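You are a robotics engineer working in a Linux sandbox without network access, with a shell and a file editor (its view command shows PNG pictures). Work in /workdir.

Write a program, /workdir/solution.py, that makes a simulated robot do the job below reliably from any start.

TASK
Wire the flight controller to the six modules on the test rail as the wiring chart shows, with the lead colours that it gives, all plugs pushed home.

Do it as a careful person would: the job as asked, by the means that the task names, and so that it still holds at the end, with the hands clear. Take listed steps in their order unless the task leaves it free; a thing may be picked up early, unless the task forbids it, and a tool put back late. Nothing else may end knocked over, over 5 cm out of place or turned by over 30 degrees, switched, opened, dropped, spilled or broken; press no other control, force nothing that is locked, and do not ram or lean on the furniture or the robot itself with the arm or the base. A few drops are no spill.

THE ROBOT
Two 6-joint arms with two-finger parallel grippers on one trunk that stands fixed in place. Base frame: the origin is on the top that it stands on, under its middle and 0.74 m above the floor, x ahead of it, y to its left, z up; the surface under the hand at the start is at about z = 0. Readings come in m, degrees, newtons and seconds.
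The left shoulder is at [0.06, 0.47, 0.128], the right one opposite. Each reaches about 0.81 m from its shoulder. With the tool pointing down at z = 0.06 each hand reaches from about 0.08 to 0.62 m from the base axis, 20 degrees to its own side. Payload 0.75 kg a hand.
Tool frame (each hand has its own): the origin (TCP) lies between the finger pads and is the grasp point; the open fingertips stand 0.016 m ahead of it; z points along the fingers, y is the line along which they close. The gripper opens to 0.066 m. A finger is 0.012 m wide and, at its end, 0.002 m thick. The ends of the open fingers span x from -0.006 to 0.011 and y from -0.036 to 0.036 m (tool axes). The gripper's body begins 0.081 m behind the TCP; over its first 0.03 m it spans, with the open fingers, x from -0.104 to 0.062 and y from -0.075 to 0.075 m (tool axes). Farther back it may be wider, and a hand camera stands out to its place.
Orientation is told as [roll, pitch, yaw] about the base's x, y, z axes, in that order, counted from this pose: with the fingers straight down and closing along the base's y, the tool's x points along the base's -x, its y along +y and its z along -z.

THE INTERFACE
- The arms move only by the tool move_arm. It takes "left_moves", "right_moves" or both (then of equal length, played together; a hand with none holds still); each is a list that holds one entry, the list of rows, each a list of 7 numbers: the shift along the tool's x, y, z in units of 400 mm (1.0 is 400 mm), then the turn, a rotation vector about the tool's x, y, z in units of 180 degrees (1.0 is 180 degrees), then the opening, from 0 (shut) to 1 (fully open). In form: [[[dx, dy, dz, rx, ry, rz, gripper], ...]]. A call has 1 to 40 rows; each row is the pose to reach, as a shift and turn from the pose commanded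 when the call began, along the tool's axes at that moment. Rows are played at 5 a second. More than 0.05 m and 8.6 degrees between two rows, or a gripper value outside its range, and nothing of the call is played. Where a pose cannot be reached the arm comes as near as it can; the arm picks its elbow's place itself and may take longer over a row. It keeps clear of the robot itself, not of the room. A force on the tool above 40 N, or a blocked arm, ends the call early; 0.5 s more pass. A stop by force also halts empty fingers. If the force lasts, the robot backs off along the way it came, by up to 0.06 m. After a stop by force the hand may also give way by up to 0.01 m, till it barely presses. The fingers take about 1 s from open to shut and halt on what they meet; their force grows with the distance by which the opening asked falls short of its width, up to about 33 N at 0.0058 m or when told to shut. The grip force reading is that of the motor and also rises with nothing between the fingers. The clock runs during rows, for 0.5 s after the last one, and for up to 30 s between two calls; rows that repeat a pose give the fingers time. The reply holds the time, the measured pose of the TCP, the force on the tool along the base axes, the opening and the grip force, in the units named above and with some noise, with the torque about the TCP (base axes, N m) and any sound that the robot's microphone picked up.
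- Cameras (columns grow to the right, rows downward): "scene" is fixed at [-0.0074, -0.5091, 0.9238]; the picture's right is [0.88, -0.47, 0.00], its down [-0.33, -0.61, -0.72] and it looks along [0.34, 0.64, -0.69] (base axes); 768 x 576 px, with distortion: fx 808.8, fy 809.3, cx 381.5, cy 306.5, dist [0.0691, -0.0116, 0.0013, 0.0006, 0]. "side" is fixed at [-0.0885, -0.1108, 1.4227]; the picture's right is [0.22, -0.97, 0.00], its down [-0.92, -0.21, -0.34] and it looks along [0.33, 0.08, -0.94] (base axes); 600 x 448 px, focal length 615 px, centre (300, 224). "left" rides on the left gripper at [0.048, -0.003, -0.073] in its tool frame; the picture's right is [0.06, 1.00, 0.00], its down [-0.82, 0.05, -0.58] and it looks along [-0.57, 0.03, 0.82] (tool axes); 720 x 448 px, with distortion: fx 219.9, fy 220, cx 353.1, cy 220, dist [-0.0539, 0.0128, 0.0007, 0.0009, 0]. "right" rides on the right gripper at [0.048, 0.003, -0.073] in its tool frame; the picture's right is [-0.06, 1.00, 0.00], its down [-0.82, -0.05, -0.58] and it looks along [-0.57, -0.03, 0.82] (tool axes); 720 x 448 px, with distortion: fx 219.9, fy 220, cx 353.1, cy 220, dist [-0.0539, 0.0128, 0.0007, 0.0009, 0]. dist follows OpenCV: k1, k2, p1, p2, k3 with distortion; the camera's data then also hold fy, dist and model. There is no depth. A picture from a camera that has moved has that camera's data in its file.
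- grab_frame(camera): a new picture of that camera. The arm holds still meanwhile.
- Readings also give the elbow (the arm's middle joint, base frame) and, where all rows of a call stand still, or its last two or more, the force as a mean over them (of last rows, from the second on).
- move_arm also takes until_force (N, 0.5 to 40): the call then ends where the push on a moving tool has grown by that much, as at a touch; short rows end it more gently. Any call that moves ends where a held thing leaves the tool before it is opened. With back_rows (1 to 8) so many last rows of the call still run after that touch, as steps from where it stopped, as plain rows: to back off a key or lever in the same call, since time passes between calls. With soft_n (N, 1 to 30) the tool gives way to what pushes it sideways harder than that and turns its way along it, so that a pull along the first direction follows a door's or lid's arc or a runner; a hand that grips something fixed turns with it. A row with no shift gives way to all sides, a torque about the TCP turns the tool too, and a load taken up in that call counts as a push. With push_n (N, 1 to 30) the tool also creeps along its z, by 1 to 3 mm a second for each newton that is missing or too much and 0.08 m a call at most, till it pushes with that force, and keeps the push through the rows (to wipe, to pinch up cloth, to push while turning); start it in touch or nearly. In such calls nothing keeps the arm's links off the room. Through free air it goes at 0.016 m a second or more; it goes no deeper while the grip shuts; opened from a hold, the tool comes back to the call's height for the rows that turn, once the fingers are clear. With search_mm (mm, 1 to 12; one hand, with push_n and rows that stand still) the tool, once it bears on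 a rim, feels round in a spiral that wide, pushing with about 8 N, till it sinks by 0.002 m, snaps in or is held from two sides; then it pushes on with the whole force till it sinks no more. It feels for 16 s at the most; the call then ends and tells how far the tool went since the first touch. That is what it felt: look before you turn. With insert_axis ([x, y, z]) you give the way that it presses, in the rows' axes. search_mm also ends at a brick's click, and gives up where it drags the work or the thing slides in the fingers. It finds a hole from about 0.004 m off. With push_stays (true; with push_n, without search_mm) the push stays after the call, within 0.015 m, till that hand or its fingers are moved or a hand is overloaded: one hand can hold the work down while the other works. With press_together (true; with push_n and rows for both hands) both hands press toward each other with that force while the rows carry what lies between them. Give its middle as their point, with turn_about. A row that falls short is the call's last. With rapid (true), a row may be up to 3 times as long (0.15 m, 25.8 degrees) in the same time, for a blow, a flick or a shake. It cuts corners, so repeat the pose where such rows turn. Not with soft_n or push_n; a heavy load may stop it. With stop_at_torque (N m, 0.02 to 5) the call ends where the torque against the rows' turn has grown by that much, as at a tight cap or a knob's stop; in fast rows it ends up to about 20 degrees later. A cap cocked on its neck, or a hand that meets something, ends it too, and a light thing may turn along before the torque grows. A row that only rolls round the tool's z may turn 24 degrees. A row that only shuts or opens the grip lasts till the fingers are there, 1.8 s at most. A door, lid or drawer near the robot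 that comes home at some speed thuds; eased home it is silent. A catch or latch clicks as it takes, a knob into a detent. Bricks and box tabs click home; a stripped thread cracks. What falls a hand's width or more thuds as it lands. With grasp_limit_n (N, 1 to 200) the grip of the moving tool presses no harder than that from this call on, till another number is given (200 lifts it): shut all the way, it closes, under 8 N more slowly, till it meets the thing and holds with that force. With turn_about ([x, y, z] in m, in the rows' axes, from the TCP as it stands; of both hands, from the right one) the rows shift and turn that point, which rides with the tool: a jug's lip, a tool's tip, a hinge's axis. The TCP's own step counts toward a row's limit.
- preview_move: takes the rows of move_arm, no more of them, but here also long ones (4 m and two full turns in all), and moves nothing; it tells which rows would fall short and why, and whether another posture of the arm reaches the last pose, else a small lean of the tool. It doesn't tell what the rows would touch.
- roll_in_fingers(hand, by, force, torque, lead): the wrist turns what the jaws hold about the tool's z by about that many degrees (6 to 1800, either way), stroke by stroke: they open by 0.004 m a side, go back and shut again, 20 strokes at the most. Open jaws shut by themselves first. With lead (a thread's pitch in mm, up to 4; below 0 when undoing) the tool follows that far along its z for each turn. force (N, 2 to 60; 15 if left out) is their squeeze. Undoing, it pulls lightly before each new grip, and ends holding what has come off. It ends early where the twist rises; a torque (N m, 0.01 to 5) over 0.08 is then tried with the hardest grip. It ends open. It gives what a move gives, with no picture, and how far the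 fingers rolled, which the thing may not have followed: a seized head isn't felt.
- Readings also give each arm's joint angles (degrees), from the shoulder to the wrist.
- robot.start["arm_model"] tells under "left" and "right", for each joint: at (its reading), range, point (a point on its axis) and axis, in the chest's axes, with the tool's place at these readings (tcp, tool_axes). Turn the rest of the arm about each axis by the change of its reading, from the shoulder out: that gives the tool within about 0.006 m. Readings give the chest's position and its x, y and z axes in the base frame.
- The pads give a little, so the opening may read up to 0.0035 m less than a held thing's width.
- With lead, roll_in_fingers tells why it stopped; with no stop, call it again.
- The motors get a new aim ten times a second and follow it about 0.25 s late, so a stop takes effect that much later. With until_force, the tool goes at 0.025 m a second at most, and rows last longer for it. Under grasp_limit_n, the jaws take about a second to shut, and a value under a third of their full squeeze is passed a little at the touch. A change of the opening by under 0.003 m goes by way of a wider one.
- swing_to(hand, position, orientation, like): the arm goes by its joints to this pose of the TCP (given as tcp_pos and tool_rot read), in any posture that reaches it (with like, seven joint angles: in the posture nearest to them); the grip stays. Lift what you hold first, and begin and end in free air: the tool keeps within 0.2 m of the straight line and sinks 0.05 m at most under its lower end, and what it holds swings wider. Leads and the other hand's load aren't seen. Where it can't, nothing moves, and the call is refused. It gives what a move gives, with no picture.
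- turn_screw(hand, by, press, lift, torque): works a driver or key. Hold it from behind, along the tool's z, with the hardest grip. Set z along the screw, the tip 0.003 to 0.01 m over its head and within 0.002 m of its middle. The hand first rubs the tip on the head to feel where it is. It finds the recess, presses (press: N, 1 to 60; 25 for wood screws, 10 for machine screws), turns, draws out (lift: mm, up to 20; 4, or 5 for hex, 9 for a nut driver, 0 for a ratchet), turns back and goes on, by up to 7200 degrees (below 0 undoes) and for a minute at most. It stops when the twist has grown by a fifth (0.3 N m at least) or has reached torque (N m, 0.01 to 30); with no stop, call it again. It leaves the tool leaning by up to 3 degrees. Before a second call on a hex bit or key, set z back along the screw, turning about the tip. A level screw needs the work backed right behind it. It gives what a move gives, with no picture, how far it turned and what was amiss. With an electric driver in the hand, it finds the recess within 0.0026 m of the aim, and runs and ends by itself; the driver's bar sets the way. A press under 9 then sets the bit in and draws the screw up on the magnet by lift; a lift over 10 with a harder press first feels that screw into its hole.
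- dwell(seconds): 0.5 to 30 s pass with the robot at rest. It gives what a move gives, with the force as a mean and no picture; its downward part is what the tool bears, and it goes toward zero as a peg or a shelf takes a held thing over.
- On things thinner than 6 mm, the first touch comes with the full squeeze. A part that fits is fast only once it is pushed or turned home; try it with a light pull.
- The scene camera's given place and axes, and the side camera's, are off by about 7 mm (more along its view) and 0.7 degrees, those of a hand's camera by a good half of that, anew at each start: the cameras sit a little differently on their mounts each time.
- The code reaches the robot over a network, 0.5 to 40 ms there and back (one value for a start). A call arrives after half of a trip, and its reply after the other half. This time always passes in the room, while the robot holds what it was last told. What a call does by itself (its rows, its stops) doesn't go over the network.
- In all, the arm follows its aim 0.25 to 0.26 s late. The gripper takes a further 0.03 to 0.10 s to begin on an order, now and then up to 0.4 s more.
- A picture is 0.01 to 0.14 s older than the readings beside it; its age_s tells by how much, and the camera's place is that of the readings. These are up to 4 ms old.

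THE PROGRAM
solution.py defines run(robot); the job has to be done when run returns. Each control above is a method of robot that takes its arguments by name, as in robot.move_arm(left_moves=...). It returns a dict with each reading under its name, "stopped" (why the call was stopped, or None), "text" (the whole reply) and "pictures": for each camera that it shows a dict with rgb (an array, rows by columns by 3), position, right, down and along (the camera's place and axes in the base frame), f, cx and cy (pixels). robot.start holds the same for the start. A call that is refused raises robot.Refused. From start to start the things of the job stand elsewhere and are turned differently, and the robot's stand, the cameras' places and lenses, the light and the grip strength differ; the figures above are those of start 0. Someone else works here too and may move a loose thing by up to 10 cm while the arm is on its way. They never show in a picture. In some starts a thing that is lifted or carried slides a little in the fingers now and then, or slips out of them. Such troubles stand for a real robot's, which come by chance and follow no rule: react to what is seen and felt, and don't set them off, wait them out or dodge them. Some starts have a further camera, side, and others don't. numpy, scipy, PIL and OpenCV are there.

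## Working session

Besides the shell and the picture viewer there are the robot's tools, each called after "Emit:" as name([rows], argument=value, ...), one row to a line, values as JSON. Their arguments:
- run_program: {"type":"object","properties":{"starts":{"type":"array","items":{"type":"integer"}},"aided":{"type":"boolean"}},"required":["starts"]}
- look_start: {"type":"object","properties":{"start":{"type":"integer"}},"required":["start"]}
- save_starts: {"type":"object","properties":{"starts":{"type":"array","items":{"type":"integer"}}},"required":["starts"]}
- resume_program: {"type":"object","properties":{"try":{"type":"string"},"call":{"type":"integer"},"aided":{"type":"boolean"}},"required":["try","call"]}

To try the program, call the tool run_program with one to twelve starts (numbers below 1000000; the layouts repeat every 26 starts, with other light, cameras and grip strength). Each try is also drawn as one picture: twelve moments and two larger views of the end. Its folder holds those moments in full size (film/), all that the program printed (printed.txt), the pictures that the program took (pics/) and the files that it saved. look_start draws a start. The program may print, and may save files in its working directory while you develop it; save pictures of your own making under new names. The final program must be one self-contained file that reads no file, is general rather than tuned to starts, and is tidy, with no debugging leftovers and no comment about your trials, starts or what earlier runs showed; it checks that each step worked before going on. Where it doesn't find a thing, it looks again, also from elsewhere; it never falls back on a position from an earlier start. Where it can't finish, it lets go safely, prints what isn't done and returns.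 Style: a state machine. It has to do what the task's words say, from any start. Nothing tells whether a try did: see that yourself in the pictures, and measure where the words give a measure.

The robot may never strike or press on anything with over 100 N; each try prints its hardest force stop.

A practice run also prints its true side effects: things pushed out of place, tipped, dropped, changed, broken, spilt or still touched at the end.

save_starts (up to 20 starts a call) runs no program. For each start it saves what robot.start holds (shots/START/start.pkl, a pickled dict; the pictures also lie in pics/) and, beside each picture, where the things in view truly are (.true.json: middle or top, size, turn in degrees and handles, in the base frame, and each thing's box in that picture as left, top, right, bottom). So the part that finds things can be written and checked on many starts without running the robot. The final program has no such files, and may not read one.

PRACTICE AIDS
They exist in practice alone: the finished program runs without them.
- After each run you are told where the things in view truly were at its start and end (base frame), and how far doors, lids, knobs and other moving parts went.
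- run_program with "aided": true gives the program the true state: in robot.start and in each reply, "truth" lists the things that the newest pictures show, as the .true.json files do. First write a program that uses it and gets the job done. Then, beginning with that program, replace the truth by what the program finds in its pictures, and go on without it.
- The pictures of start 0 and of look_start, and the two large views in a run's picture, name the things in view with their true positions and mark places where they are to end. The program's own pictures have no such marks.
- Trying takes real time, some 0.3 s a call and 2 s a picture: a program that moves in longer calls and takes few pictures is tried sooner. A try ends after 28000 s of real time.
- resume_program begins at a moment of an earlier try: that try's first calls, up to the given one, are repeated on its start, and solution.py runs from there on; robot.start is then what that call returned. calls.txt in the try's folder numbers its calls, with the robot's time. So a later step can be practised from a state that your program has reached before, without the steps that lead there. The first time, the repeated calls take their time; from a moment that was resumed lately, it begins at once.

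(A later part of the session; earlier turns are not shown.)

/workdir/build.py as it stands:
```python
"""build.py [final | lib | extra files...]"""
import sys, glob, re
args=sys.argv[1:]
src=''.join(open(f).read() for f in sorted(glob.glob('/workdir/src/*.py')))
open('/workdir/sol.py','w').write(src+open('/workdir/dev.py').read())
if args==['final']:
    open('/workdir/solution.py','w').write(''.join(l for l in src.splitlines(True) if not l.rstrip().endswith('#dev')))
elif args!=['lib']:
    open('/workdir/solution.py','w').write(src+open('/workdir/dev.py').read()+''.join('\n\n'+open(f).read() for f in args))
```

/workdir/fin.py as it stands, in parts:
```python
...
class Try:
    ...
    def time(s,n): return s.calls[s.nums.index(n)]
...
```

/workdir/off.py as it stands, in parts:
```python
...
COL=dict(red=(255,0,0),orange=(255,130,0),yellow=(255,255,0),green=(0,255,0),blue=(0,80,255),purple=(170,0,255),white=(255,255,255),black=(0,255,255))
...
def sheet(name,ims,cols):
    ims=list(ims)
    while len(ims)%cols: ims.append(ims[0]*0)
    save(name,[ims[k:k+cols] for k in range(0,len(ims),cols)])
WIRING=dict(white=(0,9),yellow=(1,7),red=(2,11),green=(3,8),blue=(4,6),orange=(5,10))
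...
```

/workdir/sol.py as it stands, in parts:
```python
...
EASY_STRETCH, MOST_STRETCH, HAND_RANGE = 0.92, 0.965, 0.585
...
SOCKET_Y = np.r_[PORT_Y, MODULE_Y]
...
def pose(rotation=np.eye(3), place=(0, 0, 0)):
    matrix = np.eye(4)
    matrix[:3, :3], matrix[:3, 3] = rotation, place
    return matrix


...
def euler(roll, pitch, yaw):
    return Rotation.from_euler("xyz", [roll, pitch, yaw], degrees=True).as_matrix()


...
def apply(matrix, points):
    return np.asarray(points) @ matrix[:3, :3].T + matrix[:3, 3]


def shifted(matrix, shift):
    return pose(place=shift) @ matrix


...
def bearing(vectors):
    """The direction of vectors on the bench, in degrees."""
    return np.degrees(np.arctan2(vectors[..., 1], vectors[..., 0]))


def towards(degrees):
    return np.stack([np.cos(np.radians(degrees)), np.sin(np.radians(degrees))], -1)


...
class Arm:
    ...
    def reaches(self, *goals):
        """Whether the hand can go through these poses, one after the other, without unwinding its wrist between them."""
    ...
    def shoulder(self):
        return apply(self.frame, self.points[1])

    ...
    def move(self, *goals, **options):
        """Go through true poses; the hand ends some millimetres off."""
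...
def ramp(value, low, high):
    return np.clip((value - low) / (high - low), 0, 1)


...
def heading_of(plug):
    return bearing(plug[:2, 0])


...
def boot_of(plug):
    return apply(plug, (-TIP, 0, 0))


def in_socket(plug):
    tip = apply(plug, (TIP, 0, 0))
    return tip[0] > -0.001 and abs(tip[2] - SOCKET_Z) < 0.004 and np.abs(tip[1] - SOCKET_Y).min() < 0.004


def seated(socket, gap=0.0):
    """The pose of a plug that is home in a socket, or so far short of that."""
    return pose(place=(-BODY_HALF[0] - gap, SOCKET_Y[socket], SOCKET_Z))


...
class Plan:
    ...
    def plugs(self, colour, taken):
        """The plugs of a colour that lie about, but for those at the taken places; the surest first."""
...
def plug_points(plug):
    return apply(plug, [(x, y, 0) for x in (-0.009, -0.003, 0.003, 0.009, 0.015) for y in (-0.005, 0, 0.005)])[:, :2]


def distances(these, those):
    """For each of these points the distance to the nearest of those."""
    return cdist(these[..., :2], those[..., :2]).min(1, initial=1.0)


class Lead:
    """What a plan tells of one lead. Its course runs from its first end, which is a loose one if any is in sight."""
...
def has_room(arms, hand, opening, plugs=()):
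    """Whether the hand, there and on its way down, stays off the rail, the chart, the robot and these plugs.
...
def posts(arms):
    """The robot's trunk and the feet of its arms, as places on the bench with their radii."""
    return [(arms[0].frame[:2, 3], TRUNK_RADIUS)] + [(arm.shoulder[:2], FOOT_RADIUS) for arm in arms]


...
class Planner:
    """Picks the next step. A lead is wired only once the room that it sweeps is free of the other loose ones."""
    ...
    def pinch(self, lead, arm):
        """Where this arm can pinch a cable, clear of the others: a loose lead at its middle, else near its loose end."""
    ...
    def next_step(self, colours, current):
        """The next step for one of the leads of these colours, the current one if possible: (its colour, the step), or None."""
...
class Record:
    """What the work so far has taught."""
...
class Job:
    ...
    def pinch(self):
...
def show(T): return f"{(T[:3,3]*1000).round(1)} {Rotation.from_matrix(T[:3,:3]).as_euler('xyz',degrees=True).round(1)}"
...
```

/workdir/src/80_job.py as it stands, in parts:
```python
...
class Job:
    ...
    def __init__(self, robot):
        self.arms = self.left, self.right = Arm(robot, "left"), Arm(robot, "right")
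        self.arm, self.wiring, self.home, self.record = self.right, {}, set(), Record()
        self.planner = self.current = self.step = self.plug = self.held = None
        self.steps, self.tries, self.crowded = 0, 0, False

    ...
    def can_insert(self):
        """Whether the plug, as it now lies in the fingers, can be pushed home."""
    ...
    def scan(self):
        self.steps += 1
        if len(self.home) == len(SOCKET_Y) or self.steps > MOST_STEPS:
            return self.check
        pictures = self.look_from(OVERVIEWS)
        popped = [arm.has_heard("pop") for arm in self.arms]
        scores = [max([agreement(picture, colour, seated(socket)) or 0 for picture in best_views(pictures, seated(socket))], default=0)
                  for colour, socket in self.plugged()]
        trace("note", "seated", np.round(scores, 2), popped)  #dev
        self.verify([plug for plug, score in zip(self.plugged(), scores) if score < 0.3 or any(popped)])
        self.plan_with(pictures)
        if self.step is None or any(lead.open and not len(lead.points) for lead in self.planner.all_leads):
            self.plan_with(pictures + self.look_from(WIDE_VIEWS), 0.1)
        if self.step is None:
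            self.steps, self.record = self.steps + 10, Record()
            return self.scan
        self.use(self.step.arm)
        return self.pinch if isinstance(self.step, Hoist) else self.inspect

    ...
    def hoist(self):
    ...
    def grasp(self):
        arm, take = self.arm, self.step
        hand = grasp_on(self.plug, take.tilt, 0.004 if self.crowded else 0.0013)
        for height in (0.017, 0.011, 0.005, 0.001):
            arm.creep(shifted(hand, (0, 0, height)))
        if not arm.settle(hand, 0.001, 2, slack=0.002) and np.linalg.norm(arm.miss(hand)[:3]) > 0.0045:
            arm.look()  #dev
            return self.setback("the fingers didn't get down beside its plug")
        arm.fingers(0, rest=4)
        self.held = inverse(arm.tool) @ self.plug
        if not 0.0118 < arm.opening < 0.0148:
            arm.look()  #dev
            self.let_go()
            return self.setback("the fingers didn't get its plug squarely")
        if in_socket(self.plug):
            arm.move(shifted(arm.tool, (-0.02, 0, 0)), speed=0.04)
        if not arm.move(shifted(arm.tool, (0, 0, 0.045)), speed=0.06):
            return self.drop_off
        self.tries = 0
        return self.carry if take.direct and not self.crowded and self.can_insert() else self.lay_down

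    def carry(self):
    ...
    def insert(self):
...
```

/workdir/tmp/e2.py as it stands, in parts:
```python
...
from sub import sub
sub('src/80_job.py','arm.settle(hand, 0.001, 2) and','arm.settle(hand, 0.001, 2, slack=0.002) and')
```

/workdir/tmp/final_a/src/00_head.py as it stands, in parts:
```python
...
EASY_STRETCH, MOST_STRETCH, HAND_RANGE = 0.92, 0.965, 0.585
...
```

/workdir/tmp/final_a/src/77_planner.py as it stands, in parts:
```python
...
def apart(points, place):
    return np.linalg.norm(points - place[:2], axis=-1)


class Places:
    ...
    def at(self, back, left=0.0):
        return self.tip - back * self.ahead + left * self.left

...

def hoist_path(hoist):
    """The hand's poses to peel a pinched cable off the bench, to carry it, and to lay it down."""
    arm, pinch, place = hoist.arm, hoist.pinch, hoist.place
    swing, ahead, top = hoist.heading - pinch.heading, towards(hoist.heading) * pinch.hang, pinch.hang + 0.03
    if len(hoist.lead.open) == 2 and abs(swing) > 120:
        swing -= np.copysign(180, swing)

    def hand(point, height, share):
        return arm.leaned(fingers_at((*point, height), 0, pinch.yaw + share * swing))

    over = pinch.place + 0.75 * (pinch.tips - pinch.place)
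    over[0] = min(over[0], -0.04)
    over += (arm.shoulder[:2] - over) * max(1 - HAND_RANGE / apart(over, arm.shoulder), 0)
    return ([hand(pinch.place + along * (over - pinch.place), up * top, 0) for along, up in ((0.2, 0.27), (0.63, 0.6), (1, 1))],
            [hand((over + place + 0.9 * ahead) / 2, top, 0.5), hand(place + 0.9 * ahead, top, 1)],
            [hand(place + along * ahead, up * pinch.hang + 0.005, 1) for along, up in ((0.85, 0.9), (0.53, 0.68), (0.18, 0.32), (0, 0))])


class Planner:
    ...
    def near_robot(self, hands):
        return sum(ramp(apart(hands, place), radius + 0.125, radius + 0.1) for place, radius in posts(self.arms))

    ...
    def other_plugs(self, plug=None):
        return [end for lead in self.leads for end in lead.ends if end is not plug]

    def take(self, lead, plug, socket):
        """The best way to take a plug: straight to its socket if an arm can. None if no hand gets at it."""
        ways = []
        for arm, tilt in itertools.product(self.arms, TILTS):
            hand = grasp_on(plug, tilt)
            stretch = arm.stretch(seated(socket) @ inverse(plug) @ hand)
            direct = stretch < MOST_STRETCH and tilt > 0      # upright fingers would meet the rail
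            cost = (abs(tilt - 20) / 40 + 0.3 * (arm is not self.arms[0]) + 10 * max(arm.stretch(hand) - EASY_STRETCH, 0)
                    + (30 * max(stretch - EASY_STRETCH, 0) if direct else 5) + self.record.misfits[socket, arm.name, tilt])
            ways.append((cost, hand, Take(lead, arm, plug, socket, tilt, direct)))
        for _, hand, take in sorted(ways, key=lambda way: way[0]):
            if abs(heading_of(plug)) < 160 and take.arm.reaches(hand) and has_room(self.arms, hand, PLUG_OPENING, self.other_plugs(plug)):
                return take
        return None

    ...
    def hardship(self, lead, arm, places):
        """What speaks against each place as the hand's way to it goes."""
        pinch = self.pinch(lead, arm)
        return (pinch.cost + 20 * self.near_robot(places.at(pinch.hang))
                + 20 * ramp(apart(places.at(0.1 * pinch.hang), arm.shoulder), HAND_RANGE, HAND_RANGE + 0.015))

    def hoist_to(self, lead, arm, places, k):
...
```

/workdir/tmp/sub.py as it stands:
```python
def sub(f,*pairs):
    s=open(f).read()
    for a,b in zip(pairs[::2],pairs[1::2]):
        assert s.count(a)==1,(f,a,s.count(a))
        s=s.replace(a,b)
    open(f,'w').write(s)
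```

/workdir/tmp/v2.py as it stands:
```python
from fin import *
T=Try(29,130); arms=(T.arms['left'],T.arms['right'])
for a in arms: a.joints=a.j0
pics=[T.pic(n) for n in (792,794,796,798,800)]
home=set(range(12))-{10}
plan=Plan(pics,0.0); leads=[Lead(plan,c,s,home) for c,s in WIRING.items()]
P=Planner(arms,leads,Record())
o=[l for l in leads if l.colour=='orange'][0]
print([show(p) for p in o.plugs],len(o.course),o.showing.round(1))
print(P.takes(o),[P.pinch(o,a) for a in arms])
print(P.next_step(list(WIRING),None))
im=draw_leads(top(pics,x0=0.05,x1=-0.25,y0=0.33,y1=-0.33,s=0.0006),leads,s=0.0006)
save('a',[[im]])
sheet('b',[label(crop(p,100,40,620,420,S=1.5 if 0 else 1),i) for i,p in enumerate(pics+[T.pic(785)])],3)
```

View /workdir/tmp/a.png

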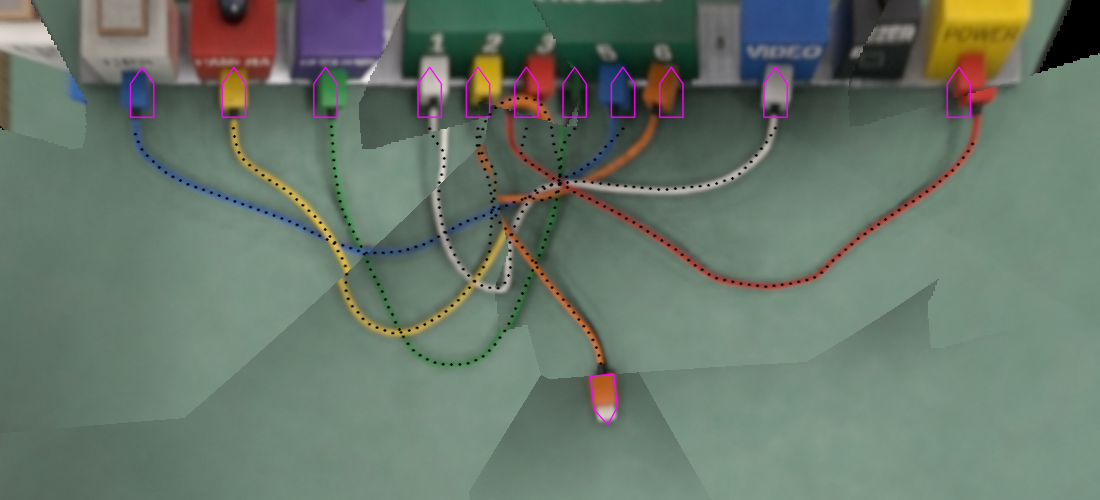

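View /workdir/tmp/b.png

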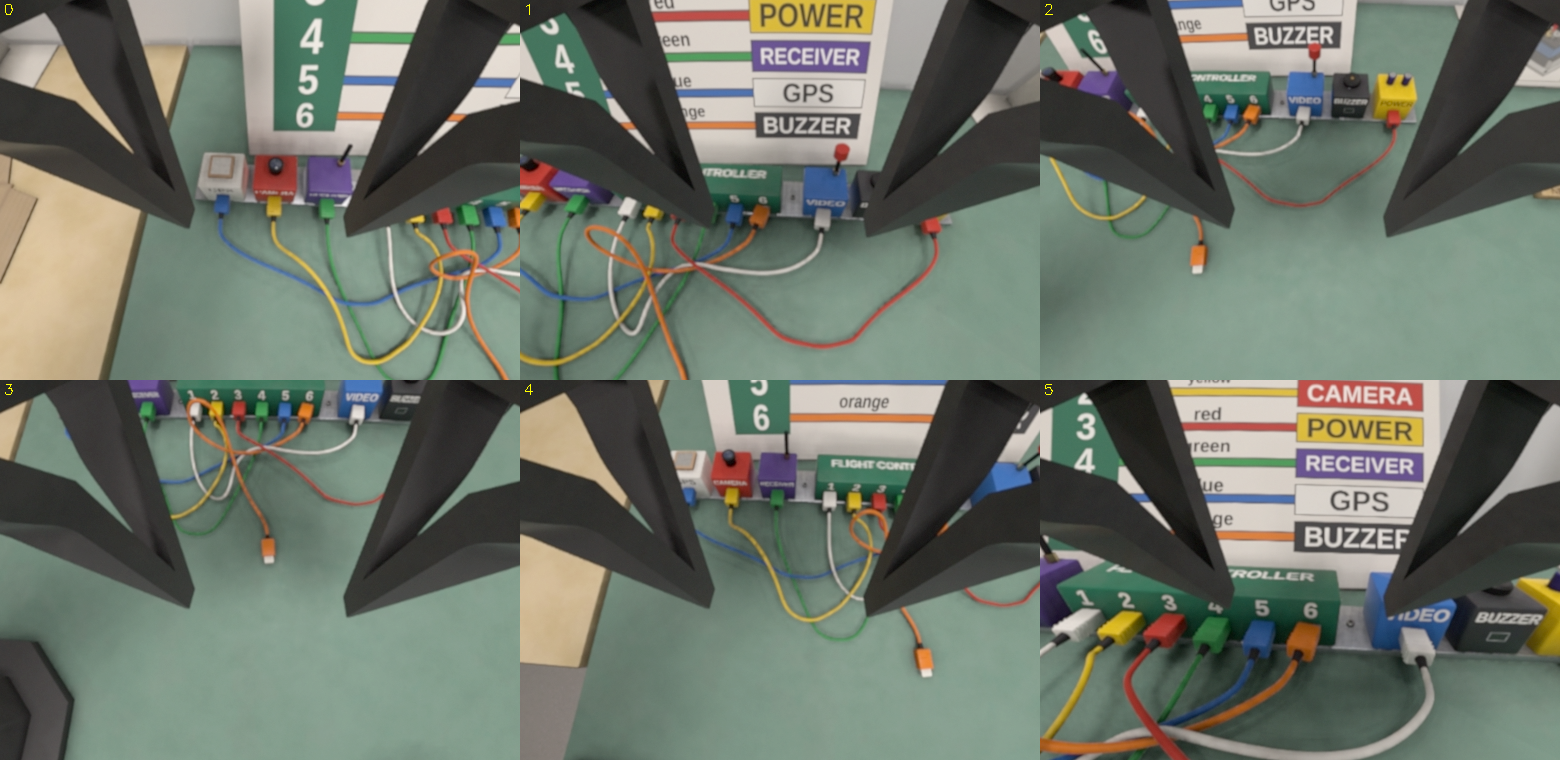

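```bash
cd /workdir; cat > tmp/t_cov.py <<'EOF'
"""planner coverage on synthetic states: one lead with a loose end / wholly loose, the others wired"""
from fin import *
import sol
sol.trace=lambda *a:None
mode,N,dx=sys.argv[1],int(sys.argv[2]),float(sys.argv[3])
T=Try(29,130); arms=(T.arms['left'],T.arms['right'])
for a in arms: a.joints=a.j0; a.frame=shifted(a.frame,(dx,0,0))
print(np.degrees(arms[0].limits).round().tolist())
rng=np.random.default_rng(1)
def curve(a,b):
    """cable from plug a to plug b with the right length"""
    p0,p3=boot_of(a)[:2],boot_of(b)[:2]; d0,d3=-a[:2,0],-b[:2,0]; t=np.linspace(0,1,300)[:,None]
    for k in np.arange(0.03,0.6,0.004):
        c=(1-t)**3*p0+3*(1-t)**2*t*(p0+k*d0)+3*(1-t)*t*t*(p3+k*d3)+t**3*p3
        s=np.r_[0,np.cumsum(np.linalg.norm(np.diff(c,axis=0),axis=1))]
        if s[-1]>=0.33:
            if s[-1]>0.345: return None
            return np.c_[[np.interp(np.linspace(0,s[-1],69),s,c[:,i]) for i in (0,1)]].T
def lead(colour,plugs,home):
    L=Lead.__new__(Lead); L.colour=colour; L.sockets=sorted(WIRING[colour],key=lambda s:-SOCKET_Y[s]); L.open=[s for s in L.sockets if s not in home]
    L.plugs=plugs; L.ends=plugs+[seated(s) for s in WIRING[colour] if s in home]; L.course=curve(*L.ends)
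    if L.course is None: return None
    L.points=np.concatenate([L.course,*map(plug_points,L.ends)]); L.showing=np.ones(69); return L
def rnd(): return pose(euler(0,0,rng.uniform(-180,180)),(rng.uniform(-0.36+dx,-0.025),rng.uniform(-0.33,0.33),0.005))
res=Counter(); bad=[]; t0=time.time(); n=0
while n<N:
    colour=list(WIRING)[n%6]; home=set(range(12))-({WIRING[colour][rng.integers(2)]} if mode=='one' else set(WIRING[colour]))
    L=lead(colour,[rnd() for _ in range(12-len(home))],home)
    if L is None or L.points[:,0].max()>-0.003*(mode!='one') +0.006*(mode=='one') or L.course[:,0].max()>-0.012 or plug_points(L.plugs[0])[:,0].max()>-0.008 or min(distances(L.points,p[None]).min()-r for p,r in posts(arms))<0.005 or np.abs(L.points[:,1]).max()>0.36 or L.points[:,0].min()<-0.43: continue
    n+=1
    leads=[L]+[lead(c,[],home) for c in WIRING if c!=colour]
    P=Planner(arms,leads,Record()); s=P.next_step([colour],None)
    kind='none' if s is None else type(s[1]).__name__+('' if isinstance(s[1],Hoist) or s[1].direct else '-relay')
    res[kind]+=1
    if s is None:
        bad.append(leads); print(colour,L.open,[show(p) for p in L.plugs],'pinch',[P.pinch(L,a) is not None for a in arms])
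print(res,round(time.time()-t0))
ims=[]
for leads in bad[:16]:
    im=np.full((240,380,3),90,'u1'); px=lambda p: np.round((np.array([0.03,0.38])-np.asarray(p)[...,:2])[...,::-1]/0.002*16).astype('i4')
    cv2.line(im,(0,15),(380,15),(0,0,0))
    for p,r in posts(arms): cv2.circle(im,px(p).tolist(),int(r/0.002*16),(0,0,0),1,16,4)
    for L in leads[::-1]:
        cv2.polylines(im,[px(L.course)],False,COL[L.colour],1+(L is leads[0]),16,4)
        for e in L.ends: cv2.fillPoly(im,[px(apply(e,[(-.01,-.007,0),(.01,-.007,0),(.02,0,0),(.01,.007,0),(-.01,.007,0)]))],COL[L.colour],16,4)
    ims.append(im)
if ims: sheet('c_'+mode,ims,4)
EOF
(./py tmp/t_cov.py one 240 0 > tmp/o1.txt 2>&1 &  ./py tmp/t_cov.py two 120 0 > tmp/o2.txt 2>&1; wait); cat tmp/o1.txt tmp/o2.txt
```

```text
[[-175.0, 175.0], [-104.0, 70.0], [2.0, 178.0], [-175.0, 175.0], [-105.0, 126.0], [-175.0, 175.0]]
orange [10] ['[-182.9  -26.8    5. ] [   0.     0.  -165.7]'] pinch [True, False]
blue [4] ['[-66.4 -18.5   5. ] [  0.    0.  130.1]'] pinch [True, False]
green [3] ['[-303.7  164.6    5. ] [   0.     0.  -170.8]'] pinch [True, False]
white [9] ['[-325.7   15.8    5. ] [   0.     0.  -166.5]'] pinch [True, False]
Counter({'Take': 148, 'Hoist': 56, 'Take-relay': 32, 'none': 4}) 53
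[[-175.0, 175.0], [-104.0, 70.0], [2.0, 178.0], [-175.0, 175.0], [-105.0, 126.0], [-175.0, 175.0]]
Counter({'Hoist': 116, 'Take': 4}) 36
```

```bash
cd /workdir; cat > tmp/e3.py <<'EOF'
import sys; sys.path.insert(0,'/workdir/tmp')
from sub import sub
sub('src/77_planner.py',
'''def hoist_path(hoist):
''','''def swing_of(lead, pinch, heading):
    """How far the hand turns to lay a pinched cable down toward a heading. A whole lead may go down either way round."""
    swing = heading - pinch.heading
    return swing - np.copysign(180, swing) * (np.abs(swing) > 120) * (len(lead.open) == 2)


def hoist_path(hoist):
''',
'''    swing, ahead, top = hoist.heading - pinch.heading, towards(hoist.heading) * pinch.hang, pinch.hang + 0.03
    if len(hoist.lead.open) == 2 and abs(swing) > 120:
        swing -= np.copysign(180, swing)
''','''    swing, ahead, top = swing_of(hoist.lead, pinch, hoist.heading), towards(hoist.heading) * pinch.hang, pinch.hang + 0.03
''',
'''            if abs(heading_of(plug)) < 160 and take.arm.reaches(hand) and has_room''','''            if take.arm.reaches(hand) and has_room''',
'''        pinch = self.pinch(lead, arm)
        return (pinch.cost + 20 * self.near_robot(places.at(pinch.hang))
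''','''        pinch = self.pinch(lead, arm)
        wrist = pinch.yaw + swing_of(lead, pinch, places.heading) - bearing(places.at(pinch.hang) - arm.shoulder[:2])
        return (pinch.cost + 20 * self.near_robot(places.at(pinch.hang)) + 20 * ramp(np.abs(wrist), 155, 170)
''')
sub('src/80_job.py',
'''        if in_socket(self.plug):
            arm.move(shifted(arm.tool, (-0.02, 0, 0)), speed=0.04)
        if not arm.move(shifted(arm.tool, (0, 0, 0.045)), speed=0.06):
            return self.drop_off
        self.tries = 0
        return self.carry if take.direct and not self.crowded and self.can_insert() else self.lay_down
''','''        return self.lift

    def lift(self):
        """The plug goes back before it goes up: that draws its tip out of a socket, or from under a cable."""
        arm, take, stuck = self.arm, self.step, in_socket(self.plug)
        back = shifted(arm.tool, (*(-0.02 * towards(heading_of(self.plug))), 0 if stuck else 0.006))
        if stuck or (arm.reaches(back) and has_room(self.arms, back, arm.opening, self.planner.other_plugs(take.plug))):
            arm.move(back, speed=0.04)
        if not arm.move(shifted(arm.tool, (0, 0, 0.04)), speed=0.06):
            return self.drop_off
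        self.tries = 0
        return self.carry if take.direct and not self.crowded and self.can_insert() else self.lay_down
''')
EOF
python3 tmp/e3.py; python3 build.py lib; (./py tmp/t_cov.py one 900 0 > tmp/o1.txt 2>&1 &  ./py tmp/t_cov.py one 400 0.05 > tmp/o2.txt 2>&1; wait); cat tmp/o1.txt tmp/o2.txt; ./py tmp/v2.py | tail -1 | cut -c1-300
```

```text
[[-175.0, 175.0], [-104.0, 70.0], [2.0, 178.0], [-175.0, 175.0], [-105.0, 126.0], [-175.0, 175.0]]
blue [4] ['[-302.3  173.7    5. ] [  0.    0.  116.7]'] pinch [True, False]
yellow [1] ['[-313.2  157.3    5. ] [  0.    0.  167.3]'] pinch [True, False]
blue [6] ['[-294.6  149.1    5. ] [ 0.   0.  33.9]'] pinch [True, False]
Counter({'Take': 591, 'Hoist': 170, 'Take-relay': 136, 'none': 3}) 112
[[-175.0, 175.0], [-104.0, 70.0], [2.0, 178.0], [-175.0, 175.0], [-105.0, 126.0], [-175.0, 175.0]]
white [9] ['[ -74.7 -221.4    5. ] [   0.     0.  -157.4]'] pinch [False, False]
green [8] ['[ -85.  -197.7    5. ] [  0.    0.  155.4]'] pinch [False, False]
yellow [1] ['[-62.5 -62.7   5. ] [   0.     0.  -133.4]'] pinch [False, False]
Counter({'Take': 278, 'Hoist': 79, 'Take-relay': 40, 'none': 3}) 54
       [ 0.        ,  0.        ,  0.        ,  1.        ]]), socket=10, tilt=30, direct=True))
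```

```bash
cd /workdir; cat > tmp/e4.py <<'EOF'
import sys; sys.path.insert(0,'/workdir/tmp')
from sub import sub
sub('src/77_planner.py',
'''max(1 - HAND_RANGE / apart(over, arm.shoulder), 0)''','''(1 - np.clip(apart(over, arm.shoulder), *HAND_RANGE) / apart(over, arm.shoulder))''')
EOF
grep -n "HAND_RANGE" src/*.py | cut -c1-200; grep -n "class Record" -A8 src/77_planner.py; grep -n "other_plugs" src/*.py | cut -c1-170
```

```text
src/00_head.py:18:EASY_STRETCH, MOST_STRETCH, HAND_RANGE = 0.92, 0.965, 0.585
src/77_planner.py:74:    over += (arm.shoulder[:2] - over) * max(1 - HAND_RANGE / apart(over, arm.shoulder), 0)
src/77_planner.py:100:        return ramp(np.min([apart(hands, arm.shoulder) for arm in arms or self.arms], 0), HAND_RANGE - 0.055, HAND_RANGE - 0.015)
src/77_planner.py:147:        return (cost + 5 * self.remoteness(socket, hands) + 10 * ramp(apart(hands, arm.shoulder), HAND_RANGE - 0.045, HAND_RANGE)
src/77_planner.py:168:        usable = (gaps > 0.005) & (showing > 0.05) & (apart(course, arm.shoulder) < HAND_RANGE + 0.07) & (steps > 2) & (steps < len(course) - (3 if whole else 16))
src/77_planner.py:189:                + 20 * ramp(apart(places.at(0.1 * pinch.hang), arm.shoulder), HAND_RANGE, HAND_RANGE + 0.015))
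287:class Record:
288-    """What the work so far has taught."""
289-
290-    def __init__(self):
291-        self.hoists, self.setbacks, self.misfits = Counter(), Counter(), Counter()
292-        self.awkward, self.on_top, self.missed = set(), set(), np.zeros((0, 2))
src/77_planner.py:104:    def other_plugs(self, plug=None):
src/77_planner.py:118:            if take.arm.reaches(hand) and has_room(self.arms, hand, PLUG_OPENING, self.other_plugs(plug)):
src/77_planner.py:177:                if abs(yaw - waist) < 125 and abs(yaw) < 150 and has_room(self.arms, hand, CABLE_OPENING, self.other_plugs()) and arm.reaches(hand):
src/80_job.py:257:        if stuck or (arm.reaches(back) and has_room(self.arms, back, arm.opening, self.planner.other_plugs(take.plug))):
src/80_job.py:311:        hand = next((hand for hand in hands if has_room(self.arms, hand, PLUG_OPENING, self.planner.other_plugs(take.plug)) and arm.reaches(hand)),
```

```bash
cd /workdir; cat > tmp/e4.py <<'EOF'
import sys; sys.path.insert(0,'/workdir/tmp')
from sub import sub
sub('src/77_planner.py',
'''max(1 - HAND_RANGE / apart(over, arm.shoulder), 0)''','''(1 - np.clip(apart(over, arm.shoulder), FOOT_RANGE, HAND_RANGE) / apart(over, arm.shoulder))''',
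'''        return [end for lead in self.leads for end in lead.ends if end is not plug]
''','''        """The plugs that the fingers keep off; in a deadlock they may brush them."""
        return [end for lead in self.leads for end in lead.ends if end is not plug and not self.record.deadlock]
''',
'''    def __init__(self):
        self.hoists, self.setbacks, self.misfits = Counter(), Counter(), Counter()
''','''    def __init__(self, deadlock=False):
        self.hoists, self.setbacks, self.misfits, self.deadlock = Counter(), Counter(), Counter(), deadlock
''')
sub('src/00_head.py','EASY_STRETCH, MOST_STRETCH, HAND_RANGE = 0.92, 0.965, 0.585','EASY_STRETCH, MOST_STRETCH, FOOT_RANGE, HAND_RANGE = 0.92, 0.965, 0.21, 0.585')
sub('src/80_job.py','''            self.steps, self.record = self.steps + 10, Record()
            return self.scan
''','''            self.steps, self.record = self.steps + 10, Record(deadlock=True)
            return self.scan
        self.record.deadlock = False
''')
sub('tmp/t_cov.py','''    kind='none' if''','''    if s is None: res['deadlock']+=1; P=Planner(arms,leads,Record(True)); s=P.next_step([colour],None)
    kind='none' if''')
EOF
python3 tmp/e4.py; python3 build.py lib; (./py tmp/t_cov.py one 1500 0 > tmp/o1.txt 2>&1 &  (./py tmp/t_cov.py one 800 0.05; ./py tmp/t_cov.py two 300 0.05) > tmp/o2.txt 2>&1; wait); cat tmp/o1.txt tmp/o2.txt
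```

```text
[[-175.0, 175.0], [-104.0, 70.0], [2.0, 178.0], [-175.0, 175.0], [-105.0, 126.0], [-175.0, 175.0]]
Counter({'Take': 1007, 'Hoist': 280, 'Take-relay': 213, 'deadlock': 2}) 182
[[-175.0, 175.0], [-104.0, 70.0], [2.0, 178.0], [-175.0, 175.0], [-105.0, 126.0], [-175.0, 175.0]]
Counter({'Take': 558, 'Hoist': 164, 'Take-relay': 78, 'deadlock': 3}) 102
[[-175.0, 175.0], [-104.0, 70.0], [2.0, 178.0], [-175.0, 175.0], [-105.0, 126.0], [-175.0, 175.0]]
blue [6, 4] ['[-195.9  221.4    5. ] [ 0.   0.  -2.5]', '[-217.6  318.8    5. ] [  0.    0.  105.3]'] pinch [False, False]
Counter({'Hoist': 288, 'Take': 11, 'deadlock': 1, 'none': 1}) 69
```

```bash
cd /workdir; python3 build.py; python3 -m py_compile solution.py
```

```text
(no output)
```

Emit:
run_program(starts=[143,144,145,147,148,149,150,156])

```text
start 143: the program ran to its end; ended at 1164 s after 853 calls; force stops 1, the hardest at 40 N; side effects: none; picture: runs/030_start143/film.png
truly, at the start (base frame, m): blue signal lead middle [0.287, 0.259, 0.002]; blue signal plug middle [0.391, 0.252, 0.005], turned -106.0 degrees; blue signal plug middle [0.378, 0.21, 0.005], turned -106.0 degrees; yellow signal lead middle [0.345, -0.089, 0.002]; yellow signal plug middle [0.446, -0.067, 0.005], turned -90.0 degrees; yellow signal plug middle [0.447, -0.111, 0.005], turned -90.0 degrees; green signal lead middle [0.286, 0.399, 0.003]; green signal plug middle [0.382, 0.438, 0.005], turned -79.0 degrees; green signal plug middle [0.389, 0.396, 0.005], turned -83.0 degrees; white signal lead middle [0.295, 0.063, 0.002]; white signal plug middle [0.397, 0.08, 0.005], turned -93.0 degrees; white signal plug middle [0.395, 0.036, 0.005], turned -93.0 degrees; orange signal lead middle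 [0.267, 0.347, 0.003]; orange signal plug middle [0.369, 0.34, 0.005], turned -104.0 degrees; orange signal plug middle [0.36, 0.298, 0.005], turned -106.0 degrees; red signal lead middle [0.312, 0.17, 0.002]
truly, at the end (base frame, m): blue signal lead middle [0.401, 0.292, 0.011]; blue signal plug middle [0.462, 0.437, 0.022], turned -90.0 degrees; blue signal plug middle [0.462, 0.148, 0.022], turned -90.0 degrees; yellow signal lead middle [0.367, 0.305, 0.01]; yellow signal plug middle [0.462, 0.382, 0.022], turned -90.0 degrees; yellow signal plug middle [0.462, 0.235, 0.022], turned -90.0 degrees; green signal lead middle [0.367, 0.25, 0.011]; green signal plug middle [0.462, 0.327, 0.022], turned -90.0 degrees; green signal plug middle [0.462, 0.177, 0.022], turned -90.0 degrees; white signal lead middle [0.376, 0.16, 0.01]; white signal plug middle [0.462, 0.264, 0.022], turned -90.0 degrees; white signal plug middle [0.462, 0.057, 0.021], turned -91.0 degrees; orange signal lead middle [0.365, 0.058, 0.01]; orange signal plug middle [0.462, 0.119, 0.022], turned -90.0 degrees; orange signal plug middle [0.462, 0.002, 0.021], turned -90.0 degrees; red signal lead middle [0.389, 0.08, 0.015]
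white lead: its plug didn't go in
white lead: its plug didn't go in
All six leads are wired.

start 144: the program ran to its end; ended at 1010 s after 754 calls; force stops 0; side effects: none; picture: runs/030_start144/film.png
truly, at the start (base frame, m): blue signal lead middle [0.316, 0.228, 0.002]; blue signal plug middle [0.415, 0.259, 0.005], turned -85.0 degrees; blue signal plug middle [0.419, 0.215, 0.005], turned -85.0 degrees; yellow signal lead middle [0.25, -0.086, 0.002]; yellow signal plug middle [0.334, -0.027, 0.005], turned -67.0 degrees; yellow signal plug middle [0.352, -0.067, 0.005], turned -67.0 degrees; green signal lead middle [0.324, 0.457, 0.002]; green signal plug middle [0.427, 0.453, 0.005], turned -104.0 degrees; green signal plug middle [0.416, 0.411, 0.005], turned -104.0 degrees; white signal lead middle [0.332, 0.035, 0.004]; white signal plug middle [0.436, 0.018, 0.005], turned -110.0 degrees; white signal plug middle [0.417, -0.021, 0.005], turned -109.0 degrees; orange signal lead middle [0.309, 0.332, 0.002]; orange signal plug middle [0.406, 0.371, 0.005], turned -80.0 degrees; orange signal plug middle [0.413, 0.327, 0.005], turned -80.0 degrees; red signal lead middle [0.349, 0.071, 0.002]
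truly, at the end (base frame, m): blue signal lead middle [0.4, 0.292, 0.015]; blue signal plug middle [0.462, 0.437, 0.022], turned -90.0 degrees; blue signal plug middle [0.462, 0.148, 0.022], turned -90.0 degrees; yellow signal lead middle [0.367, 0.308, 0.009]; yellow signal plug middle [0.462, 0.382, 0.022], turned -90.0 degrees; yellow signal plug middle [0.462, 0.235, 0.022], turned -90.0 degrees; green signal lead middle [0.368, 0.249, 0.008]; green signal plug middle [0.462, 0.327, 0.022], turned -90.0 degrees; green signal plug middle [0.462, 0.177, 0.022], turned -90.0 degrees; white signal lead middle [0.374, 0.161, 0.013]; white signal plug middle [0.462, 0.264, 0.022], turned -90.0 degrees; white signal plug middle [0.461, 0.057, 0.021], turned -91.0 degrees; orange signal lead middle [0.364, 0.062, 0.008]; orange signal plug middle [0.462, 0.119, 0.022], turned -90.0 degrees; orange signal plug middle [0.462, 0.002, 0.021], turned -90.0 degrees; red signal lead middle [0.389, 0.077, 0.011]
red lead: its cable slipped or caught while it was lifted
All six leads are wired.

start 145: the program ran to its end; ended at 1043 s after 761 calls; force stops 0; side effects: none; picture: runs/030_start145/film.png
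truly, at the start (base frame, m): blue signal lead middle [0.256, 0.217, 0.002]; blue signal plug middle [0.358, 0.236, 0.005], turned -92.0 degrees; blue signal plug middle [0.357, 0.192, 0.005], turned -92.0 degrees; yellow signal lead middle [0.256, -0.034, 0.002]; yellow signal plug middle [0.356, -0.006, 0.005], turned -86.0 degrees; yellow signal plug middle [0.359, -0.049, 0.005], turned -86.0 degrees; green signal lead middle [0.311, 0.454, 0.002]; green signal plug middle [0.414, 0.46, 0.005], turned -99.0 degrees; green signal plug middle [0.408, 0.417, 0.005], turned -99.0 degrees; white signal lead middle [0.28, 0.051, 0.002]; white signal plug middle [0.378, 0.085, 0.005], turned -83.0 degrees; white signal plug middle [0.383, 0.041, 0.005], turned -83.0 degrees; orange signal lead middle [0.342, 0.271, 0.002]; orange signal plug middle [0.44, 0.295, 0.005], turned -83.0 degrees; orange signal plug middle [0.445, 0.252, 0.005], turned -83.0 degrees; red signal lead middle [0.332, 0.142, 0.002]
truly, at the end (base frame, m): blue signal lead middle [0.4, 0.292, 0.016]; blue signal plug middle [0.462, 0.437, 0.022], turned -90.0 degrees; blue signal plug middle [0.462, 0.148, 0.022], turned -90.0 degrees; yellow signal lead middle [0.38, 0.309, 0.009]; yellow signal plug middle [0.462, 0.235, 0.022], turned -90.0 degrees; yellow signal plug middle [0.462, 0.382, 0.022], turned -90.0 degrees; green signal lead middle [0.367, 0.249, 0.013]; green signal plug middle [0.462, 0.177, 0.022], turned 90.0 degrees; green signal plug middle [0.462, 0.327, 0.022], turned 90.0 degrees; white signal lead middle [0.376, 0.16, 0.009]; white signal plug middle [0.462, 0.264, 0.022], turned -90.0 degrees; white signal plug middle [0.462, 0.057, 0.022], turned -90.0 degrees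; orange signal lead middle [0.365, 0.067, 0.009]; orange signal plug middle [0.462, 0.119, 0.022], turned -90.0 degrees; orange signal plug middle [0.462, 0.002, 0.022], turned -90.0 degrees; red signal lead middle [0.388, 0.077, 0.015]
All six leads are wired.

start 147: the program ran to its end; ended at 1213 s after 883 calls; force stops 0; side effects: none; picture: runs/030_start147/film.png
truly, at the start (base frame, m): blue signal lead middle [0.351, 0.262, 0.002]; blue signal plug middle [0.454, 0.266, 0.005], turned -100.0 degrees; blue signal plug middle [0.446, 0.223, 0.005], turned -100.0 degrees; yellow signal lead middle [0.351, 0.023, 0.002]; yellow signal plug middle [0.446, -0.019, 0.005], turned -126.0 degrees; yellow signal plug middle [0.42, -0.055, 0.005], turned -126.0 degrees; green signal lead middle [0.341, 0.373, 0.002]; green signal plug middle [0.418, 0.442, 0.005], turned -61.0 degrees; green signal plug middle [0.44, 0.403, 0.005], turned -61.0 degrees; white signal lead middle [0.338, 0.016, 0.004]; white signal plug middle [0.42, 0.084, 0.005], turned -62.0 degrees; white signal plug middle [0.436, 0.041, 0.005], turned -60.0 degrees; orange signal lead middle [0.274, 0.294, 0.004]; orange signal plug middle [0.363, 0.347, 0.005], turned -73.0 degrees; orange signal plug middle [0.377, 0.305, 0.005], turned -72.0 degrees; red signal lead middle [0.298, 0.136, 0.002]
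truly, at the end (base frame, m): blue signal lead middle [0.401, 0.293, 0.011]; blue signal plug middle [0.462, 0.437, 0.022], turned -90.0 degrees; blue signal plug middle [0.462, 0.148, 0.022], turned -91.0 degrees; yellow signal lead middle [0.367, 0.309, 0.012]; yellow signal plug middle [0.462, 0.382, 0.022], turned -90.0 degrees; yellow signal plug middle [0.462, 0.235, 0.022], turned -90.0 degrees; green signal lead middle [0.367, 0.25, 0.009]; green signal plug middle [0.462, 0.327, 0.023], turned -90.0 degrees; green signal plug middle [0.462, 0.177, 0.022], turned -90.0 degrees; white signal lead middle [0.375, 0.165, 0.009]; white signal plug middle [0.462, 0.264, 0.022], turned -90.0 degrees; white signal plug middle [0.462, 0.057, 0.021], turned -92.0 degrees; orange signal lead middle [0.365, 0.063, 0.009]; orange signal plug middle [0.462, 0.119, 0.022], turned -90.0 degrees; orange signal plug middle [0.462, 0.002, 0.022], turned -90.0 degrees; red signal lead middle [0.388, 0.076, 0.015]
white lead: the fingers didn't get its cable alone
All six leads are wired.

start 148: the program ran to its end; ended at 1189 s after 891 calls; force stops 0; side effects: none; picture: runs/030_start148/film.png
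truly, at the start (base frame, m): blue signal lead middle [0.261, 0.214, 0.002]; blue signal plug middle [0.363, 0.233, 0.005], turned -92.0 degrees; blue signal plug middle [0.362, 0.189, 0.005], turned -92.0 degrees; yellow signal lead middle [0.294, -0.068, 0.002]; yellow signal plug middle [0.397, -0.054, 0.005], turned -94.0 degrees; yellow signal plug middle [0.393, -0.098, 0.005], turned -94.0 degrees; green signal lead middle [0.227, 0.352, 0.003]; green signal plug middle [0.304, 0.426, 0.005], turned -58.0 degrees; green signal plug middle [0.322, 0.385, 0.005], turned -58.0 degrees; white signal lead middle [0.262, 0.059, 0.002]; white signal plug middle [0.359, 0.094, 0.005], turned -83.0 degrees; white signal plug middle [0.365, 0.05, 0.005], turned -83.0 degrees; orange signal lead middle [0.295, 0.346, 0.002]; orange signal plug middle [0.398, 0.362, 0.005], turned -93.0 degrees; orange signal plug middle [0.394, 0.318, 0.005], turned -93.0 degrees; red signal lead middle [0.343, 0.155, 0.002]
truly, at the end (base frame, m): blue signal lead middle [0.402, 0.293, 0.014]; blue signal plug middle [0.462, 0.437, 0.022], turned -90.0 degrees; blue signal plug middle [0.462, 0.148, 0.022], turned -90.0 degrees; yellow signal lead middle [0.367, 0.306, 0.01]; yellow signal plug middle [0.462, 0.382, 0.022], turned -90.0 degrees; yellow signal plug middle [0.462, 0.235, 0.022], turned -90.0 degrees; green signal lead middle [0.367, 0.25, 0.009]; green signal plug middle [0.462, 0.327, 0.022], turned -90.0 degrees; green signal plug middle [0.462, 0.177, 0.022], turned -90.0 degrees; white signal lead middle [0.376, 0.16, 0.009]; white signal plug middle [0.462, 0.264, 0.022], turned -90.0 degrees; white signal plug middle [0.462, 0.057, 0.022], turned -91.0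 degrees; orange signal lead middle [0.364, 0.063, 0.011]; orange signal plug middle [0.462, 0.119, 0.022], turned -90.0 degrees; orange signal plug middle [0.462, 0.002, 0.022], turned -90.0 degrees; red signal lead middle [0.39, 0.074, 0.01]
blue lead: the fingers didn't get its cable alone
blue lead: the fingers didn't get its cable alone
All six leads are wired.

start 149: the program ran to its end; ended at 1042 s after 788 calls; force stops 0; side effects: none; picture: runs/030_start149/film.png
truly, at the start (base frame, m): blue signal lead middle [0.287, 0.246, 0.002]; blue signal plug middle [0.39, 0.255, 0.005], turned -97.0 degrees; blue signal plug middle [0.384, 0.211, 0.005], turned -97.0 degrees; yellow signal lead middle [0.268, 0.025, 0.004]; yellow signal plug middle [0.371, -0.002, 0.005], turned -119.0 degrees; yellow signal plug middle [0.347, -0.039, 0.005], turned -117.0 degrees; green signal lead middle [0.265, 0.411, 0.002]; green signal plug middle [0.354, 0.462, 0.005], turned -68.0 degrees; green signal plug middle [0.361, 0.442, 0.005], turned -66.0 degrees; white signal lead middle [0.336, -0.001, 0.002]; white signal plug middle [0.437, 0.023, 0.005], turned -89.0 degrees; white signal plug middle [0.437, -0.021, 0.005], turned -89.0 degrees; orange signal lead middle [0.343, 0.365, 0.002]; orange signal plug middle [0.444, 0.387, 0.005], turned -91.0 degrees; orange signal plug middle [0.445, 0.343, 0.005], turned -91.0 degrees; red signal lead middle [0.266, 0.076, 0.003]
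truly, at the end (base frame, m): blue signal lead middle [0.401, 0.292, 0.011]; blue signal plug middle [0.462, 0.437, 0.022], turned -90.0 degrees; blue signal plug middle [0.462, 0.148, 0.022], turned -90.0 degrees; yellow signal lead middle [0.367, 0.302, 0.012]; yellow signal plug middle [0.462, 0.235, 0.022], turned 90.0 degrees; yellow signal plug middle [0.462, 0.382, 0.022], turned 90.0 degrees; green signal lead middle [0.367, 0.248, 0.013]; green signal plug middle [0.462, 0.327, 0.022], turned -90.0 degrees; green signal plug middle [0.462, 0.177, 0.022], turned -90.0 degrees; white signal lead middle [0.398, 0.175, 0.015]; white signal plug middle [0.462, 0.264, 0.022], turned -90.0 degrees; white signal plug middle [0.462, 0.057, 0.022], turned -90.0 degrees; orange signal lead middle [0.365, 0.058, 0.011]; orange signal plug middle [0.462, 0.119, 0.022], turned -90.0 degrees; orange signal plug middle [0.462, 0.002, 0.022], turned -90.0 degrees; red signal lead middle [0.389, 0.076, 0.01]
red lead: its plug didn't go in
All six leads are wired.

start 150: the program ran to its end; ended at 1003 s after 766 calls; force stops 0; side effects: none; picture: runs/030_start150/film.png
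truly, at the start (base frame, m): blue signal lead middle [0.328, 0.227, 0.002]; blue signal plug middle [0.429, 0.252, 0.005], turned -88.0 degrees; blue signal plug middle [0.43, 0.208, 0.005], turned -88.0 degrees; yellow signal lead middle [0.358, -0.102, 0.002]; yellow signal plug middle [0.454, -0.062, 0.005], turned -80.0 degrees; yellow signal plug middle [0.462, -0.105, 0.005], turned -80.0 degrees; green signal lead middle [0.335, 0.37, 0.002]; green signal plug middle [0.416, 0.428, 0.005], turned -58.0 degrees; green signal plug middle [0.44, 0.39, 0.005], turned -58.0 degrees; white signal lead middle [0.286, 0.025, 0.002]; white signal plug middle [0.36, 0.097, 0.005], turned -59.0 degrees; white signal plug middle [0.384, 0.06, 0.005], turned -58.0 degrees; orange signal lead middle [0.246, 0.305, 0.002]; orange signal plug middle [0.345, 0.333, 0.005], turned -86.0 degrees; orange signal plug middle [0.348, 0.289, 0.005], turned -86.0 degrees; red signal lead middle [0.346, 0.088, 0.003]
truly, at the end (base frame, m): blue signal lead middle [0.4, 0.292, 0.013]; blue signal plug middle [0.462, 0.437, 0.022], turned -90.0 degrees; blue signal plug middle [0.462, 0.148, 0.022], turned -90.0 degrees; yellow signal lead middle [0.367, 0.305, 0.01]; yellow signal plug middle [0.462, 0.382, 0.021], turned -90.0 degrees; yellow signal plug middle [0.462, 0.235, 0.022], turned -90.0 degrees; green signal lead middle [0.368, 0.26, 0.008]; green signal plug middle [0.462, 0.327, 0.022], turned -90.0 degrees; green signal plug middle [0.462, 0.177, 0.022], turned -90.0 degrees; white signal lead middle [0.376, 0.16, 0.008]; white signal plug middle [0.462, 0.264, 0.022], turned -90.0 degrees; white signal plug middle [0.462, 0.057, 0.022], turned -90.0 degrees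; orange signal lead middle [0.364, 0.062, 0.009]; orange signal plug middle [0.462, 0.119, 0.022], turned -90.0 degrees; orange signal plug middle [0.462, 0.002, 0.022], turned -90.0 degrees; red signal lead middle [0.387, 0.078, 0.014]
blue lead: the fingers didn't get its cable alone
All six leads are wired.

start 156: the program ran to its end; ended at 930 s after 714 calls; force stops 0; side effects: none; picture: runs/030_start156/film.png
truly, at the start (base frame, m): blue signal lead middle [0.308, 0.17, 0.005]; blue signal plug middle [0.389, 0.229, 0.005], turned -71.0 degrees; blue signal plug middle [0.399, 0.214, 0.005], turned -52.0 degrees; yellow signal lead middle [0.479, -0.048, 0.023]; yellow signal plug middle [0.564, -0.054, 0.005], turned -130.0 degrees; yellow signal plug middle [0.562, -0.094, 0.006], turned -132.0 degrees; green signal lead middle [0.342, 0.481, 0.002]; green signal plug middle [0.439, 0.444, 0.005], turned -123.0 degrees; green signal plug middle [0.415, 0.407, 0.005], turned -123.0 degrees; white signal lead middle [0.222, 0.163, 0.003]; white signal plug middle [0.31, 0.024, 0.005], turned -155.0 degrees; white signal plug middle [0.07, 0.225, 0.005], turned 67.0 degrees; orange signal lead middle [0.337, 0.281, 0.002]; orange signal plug middle [0.431, 0.303, 0.005], turned -76.0 degrees; orange signal plug middle [0.442, 0.26, 0.005], turned -76.0 degrees; red signal lead middle [0.337, 0.14, 0.003]
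truly, at the end (base frame, m): blue signal lead middle [0.4, 0.292, 0.014]; blue signal plug middle [0.462, 0.437, 0.022], turned -90.0 degrees; blue signal plug middle [0.462, 0.148, 0.022], turned -90.0 degrees; yellow signal lead middle [0.379, 0.29, 0.026]; yellow signal plug middle [0.462, 0.382, 0.022], turned -90.0 degrees; yellow signal plug middle [0.462, 0.235, 0.022], turned -90.0 degrees; green signal lead middle [0.367, 0.25, 0.011]; green signal plug middle [0.462, 0.327, 0.022], turned -90.0 degrees; green signal plug middle [0.462, 0.177, 0.022], turned -90.0 degrees; white signal lead middle [0.376, 0.16, 0.011]; white signal plug middle [0.462, 0.057, 0.022], turned 90.0 degrees; white signal plug middle [0.462, 0.264, 0.022], turned 90.0 degrees; orange signal lead middle [0.367, 0.074, 0.009]; orange signal plug middle [0.462, 0.119, 0.022], turned -90.0 degrees; orange signal plug middle [0.462, 0.002, 0.022], turned -90.0 degrees; red signal lead middle [0.387, 0.077, 0.015]
All six leads are wired.
```

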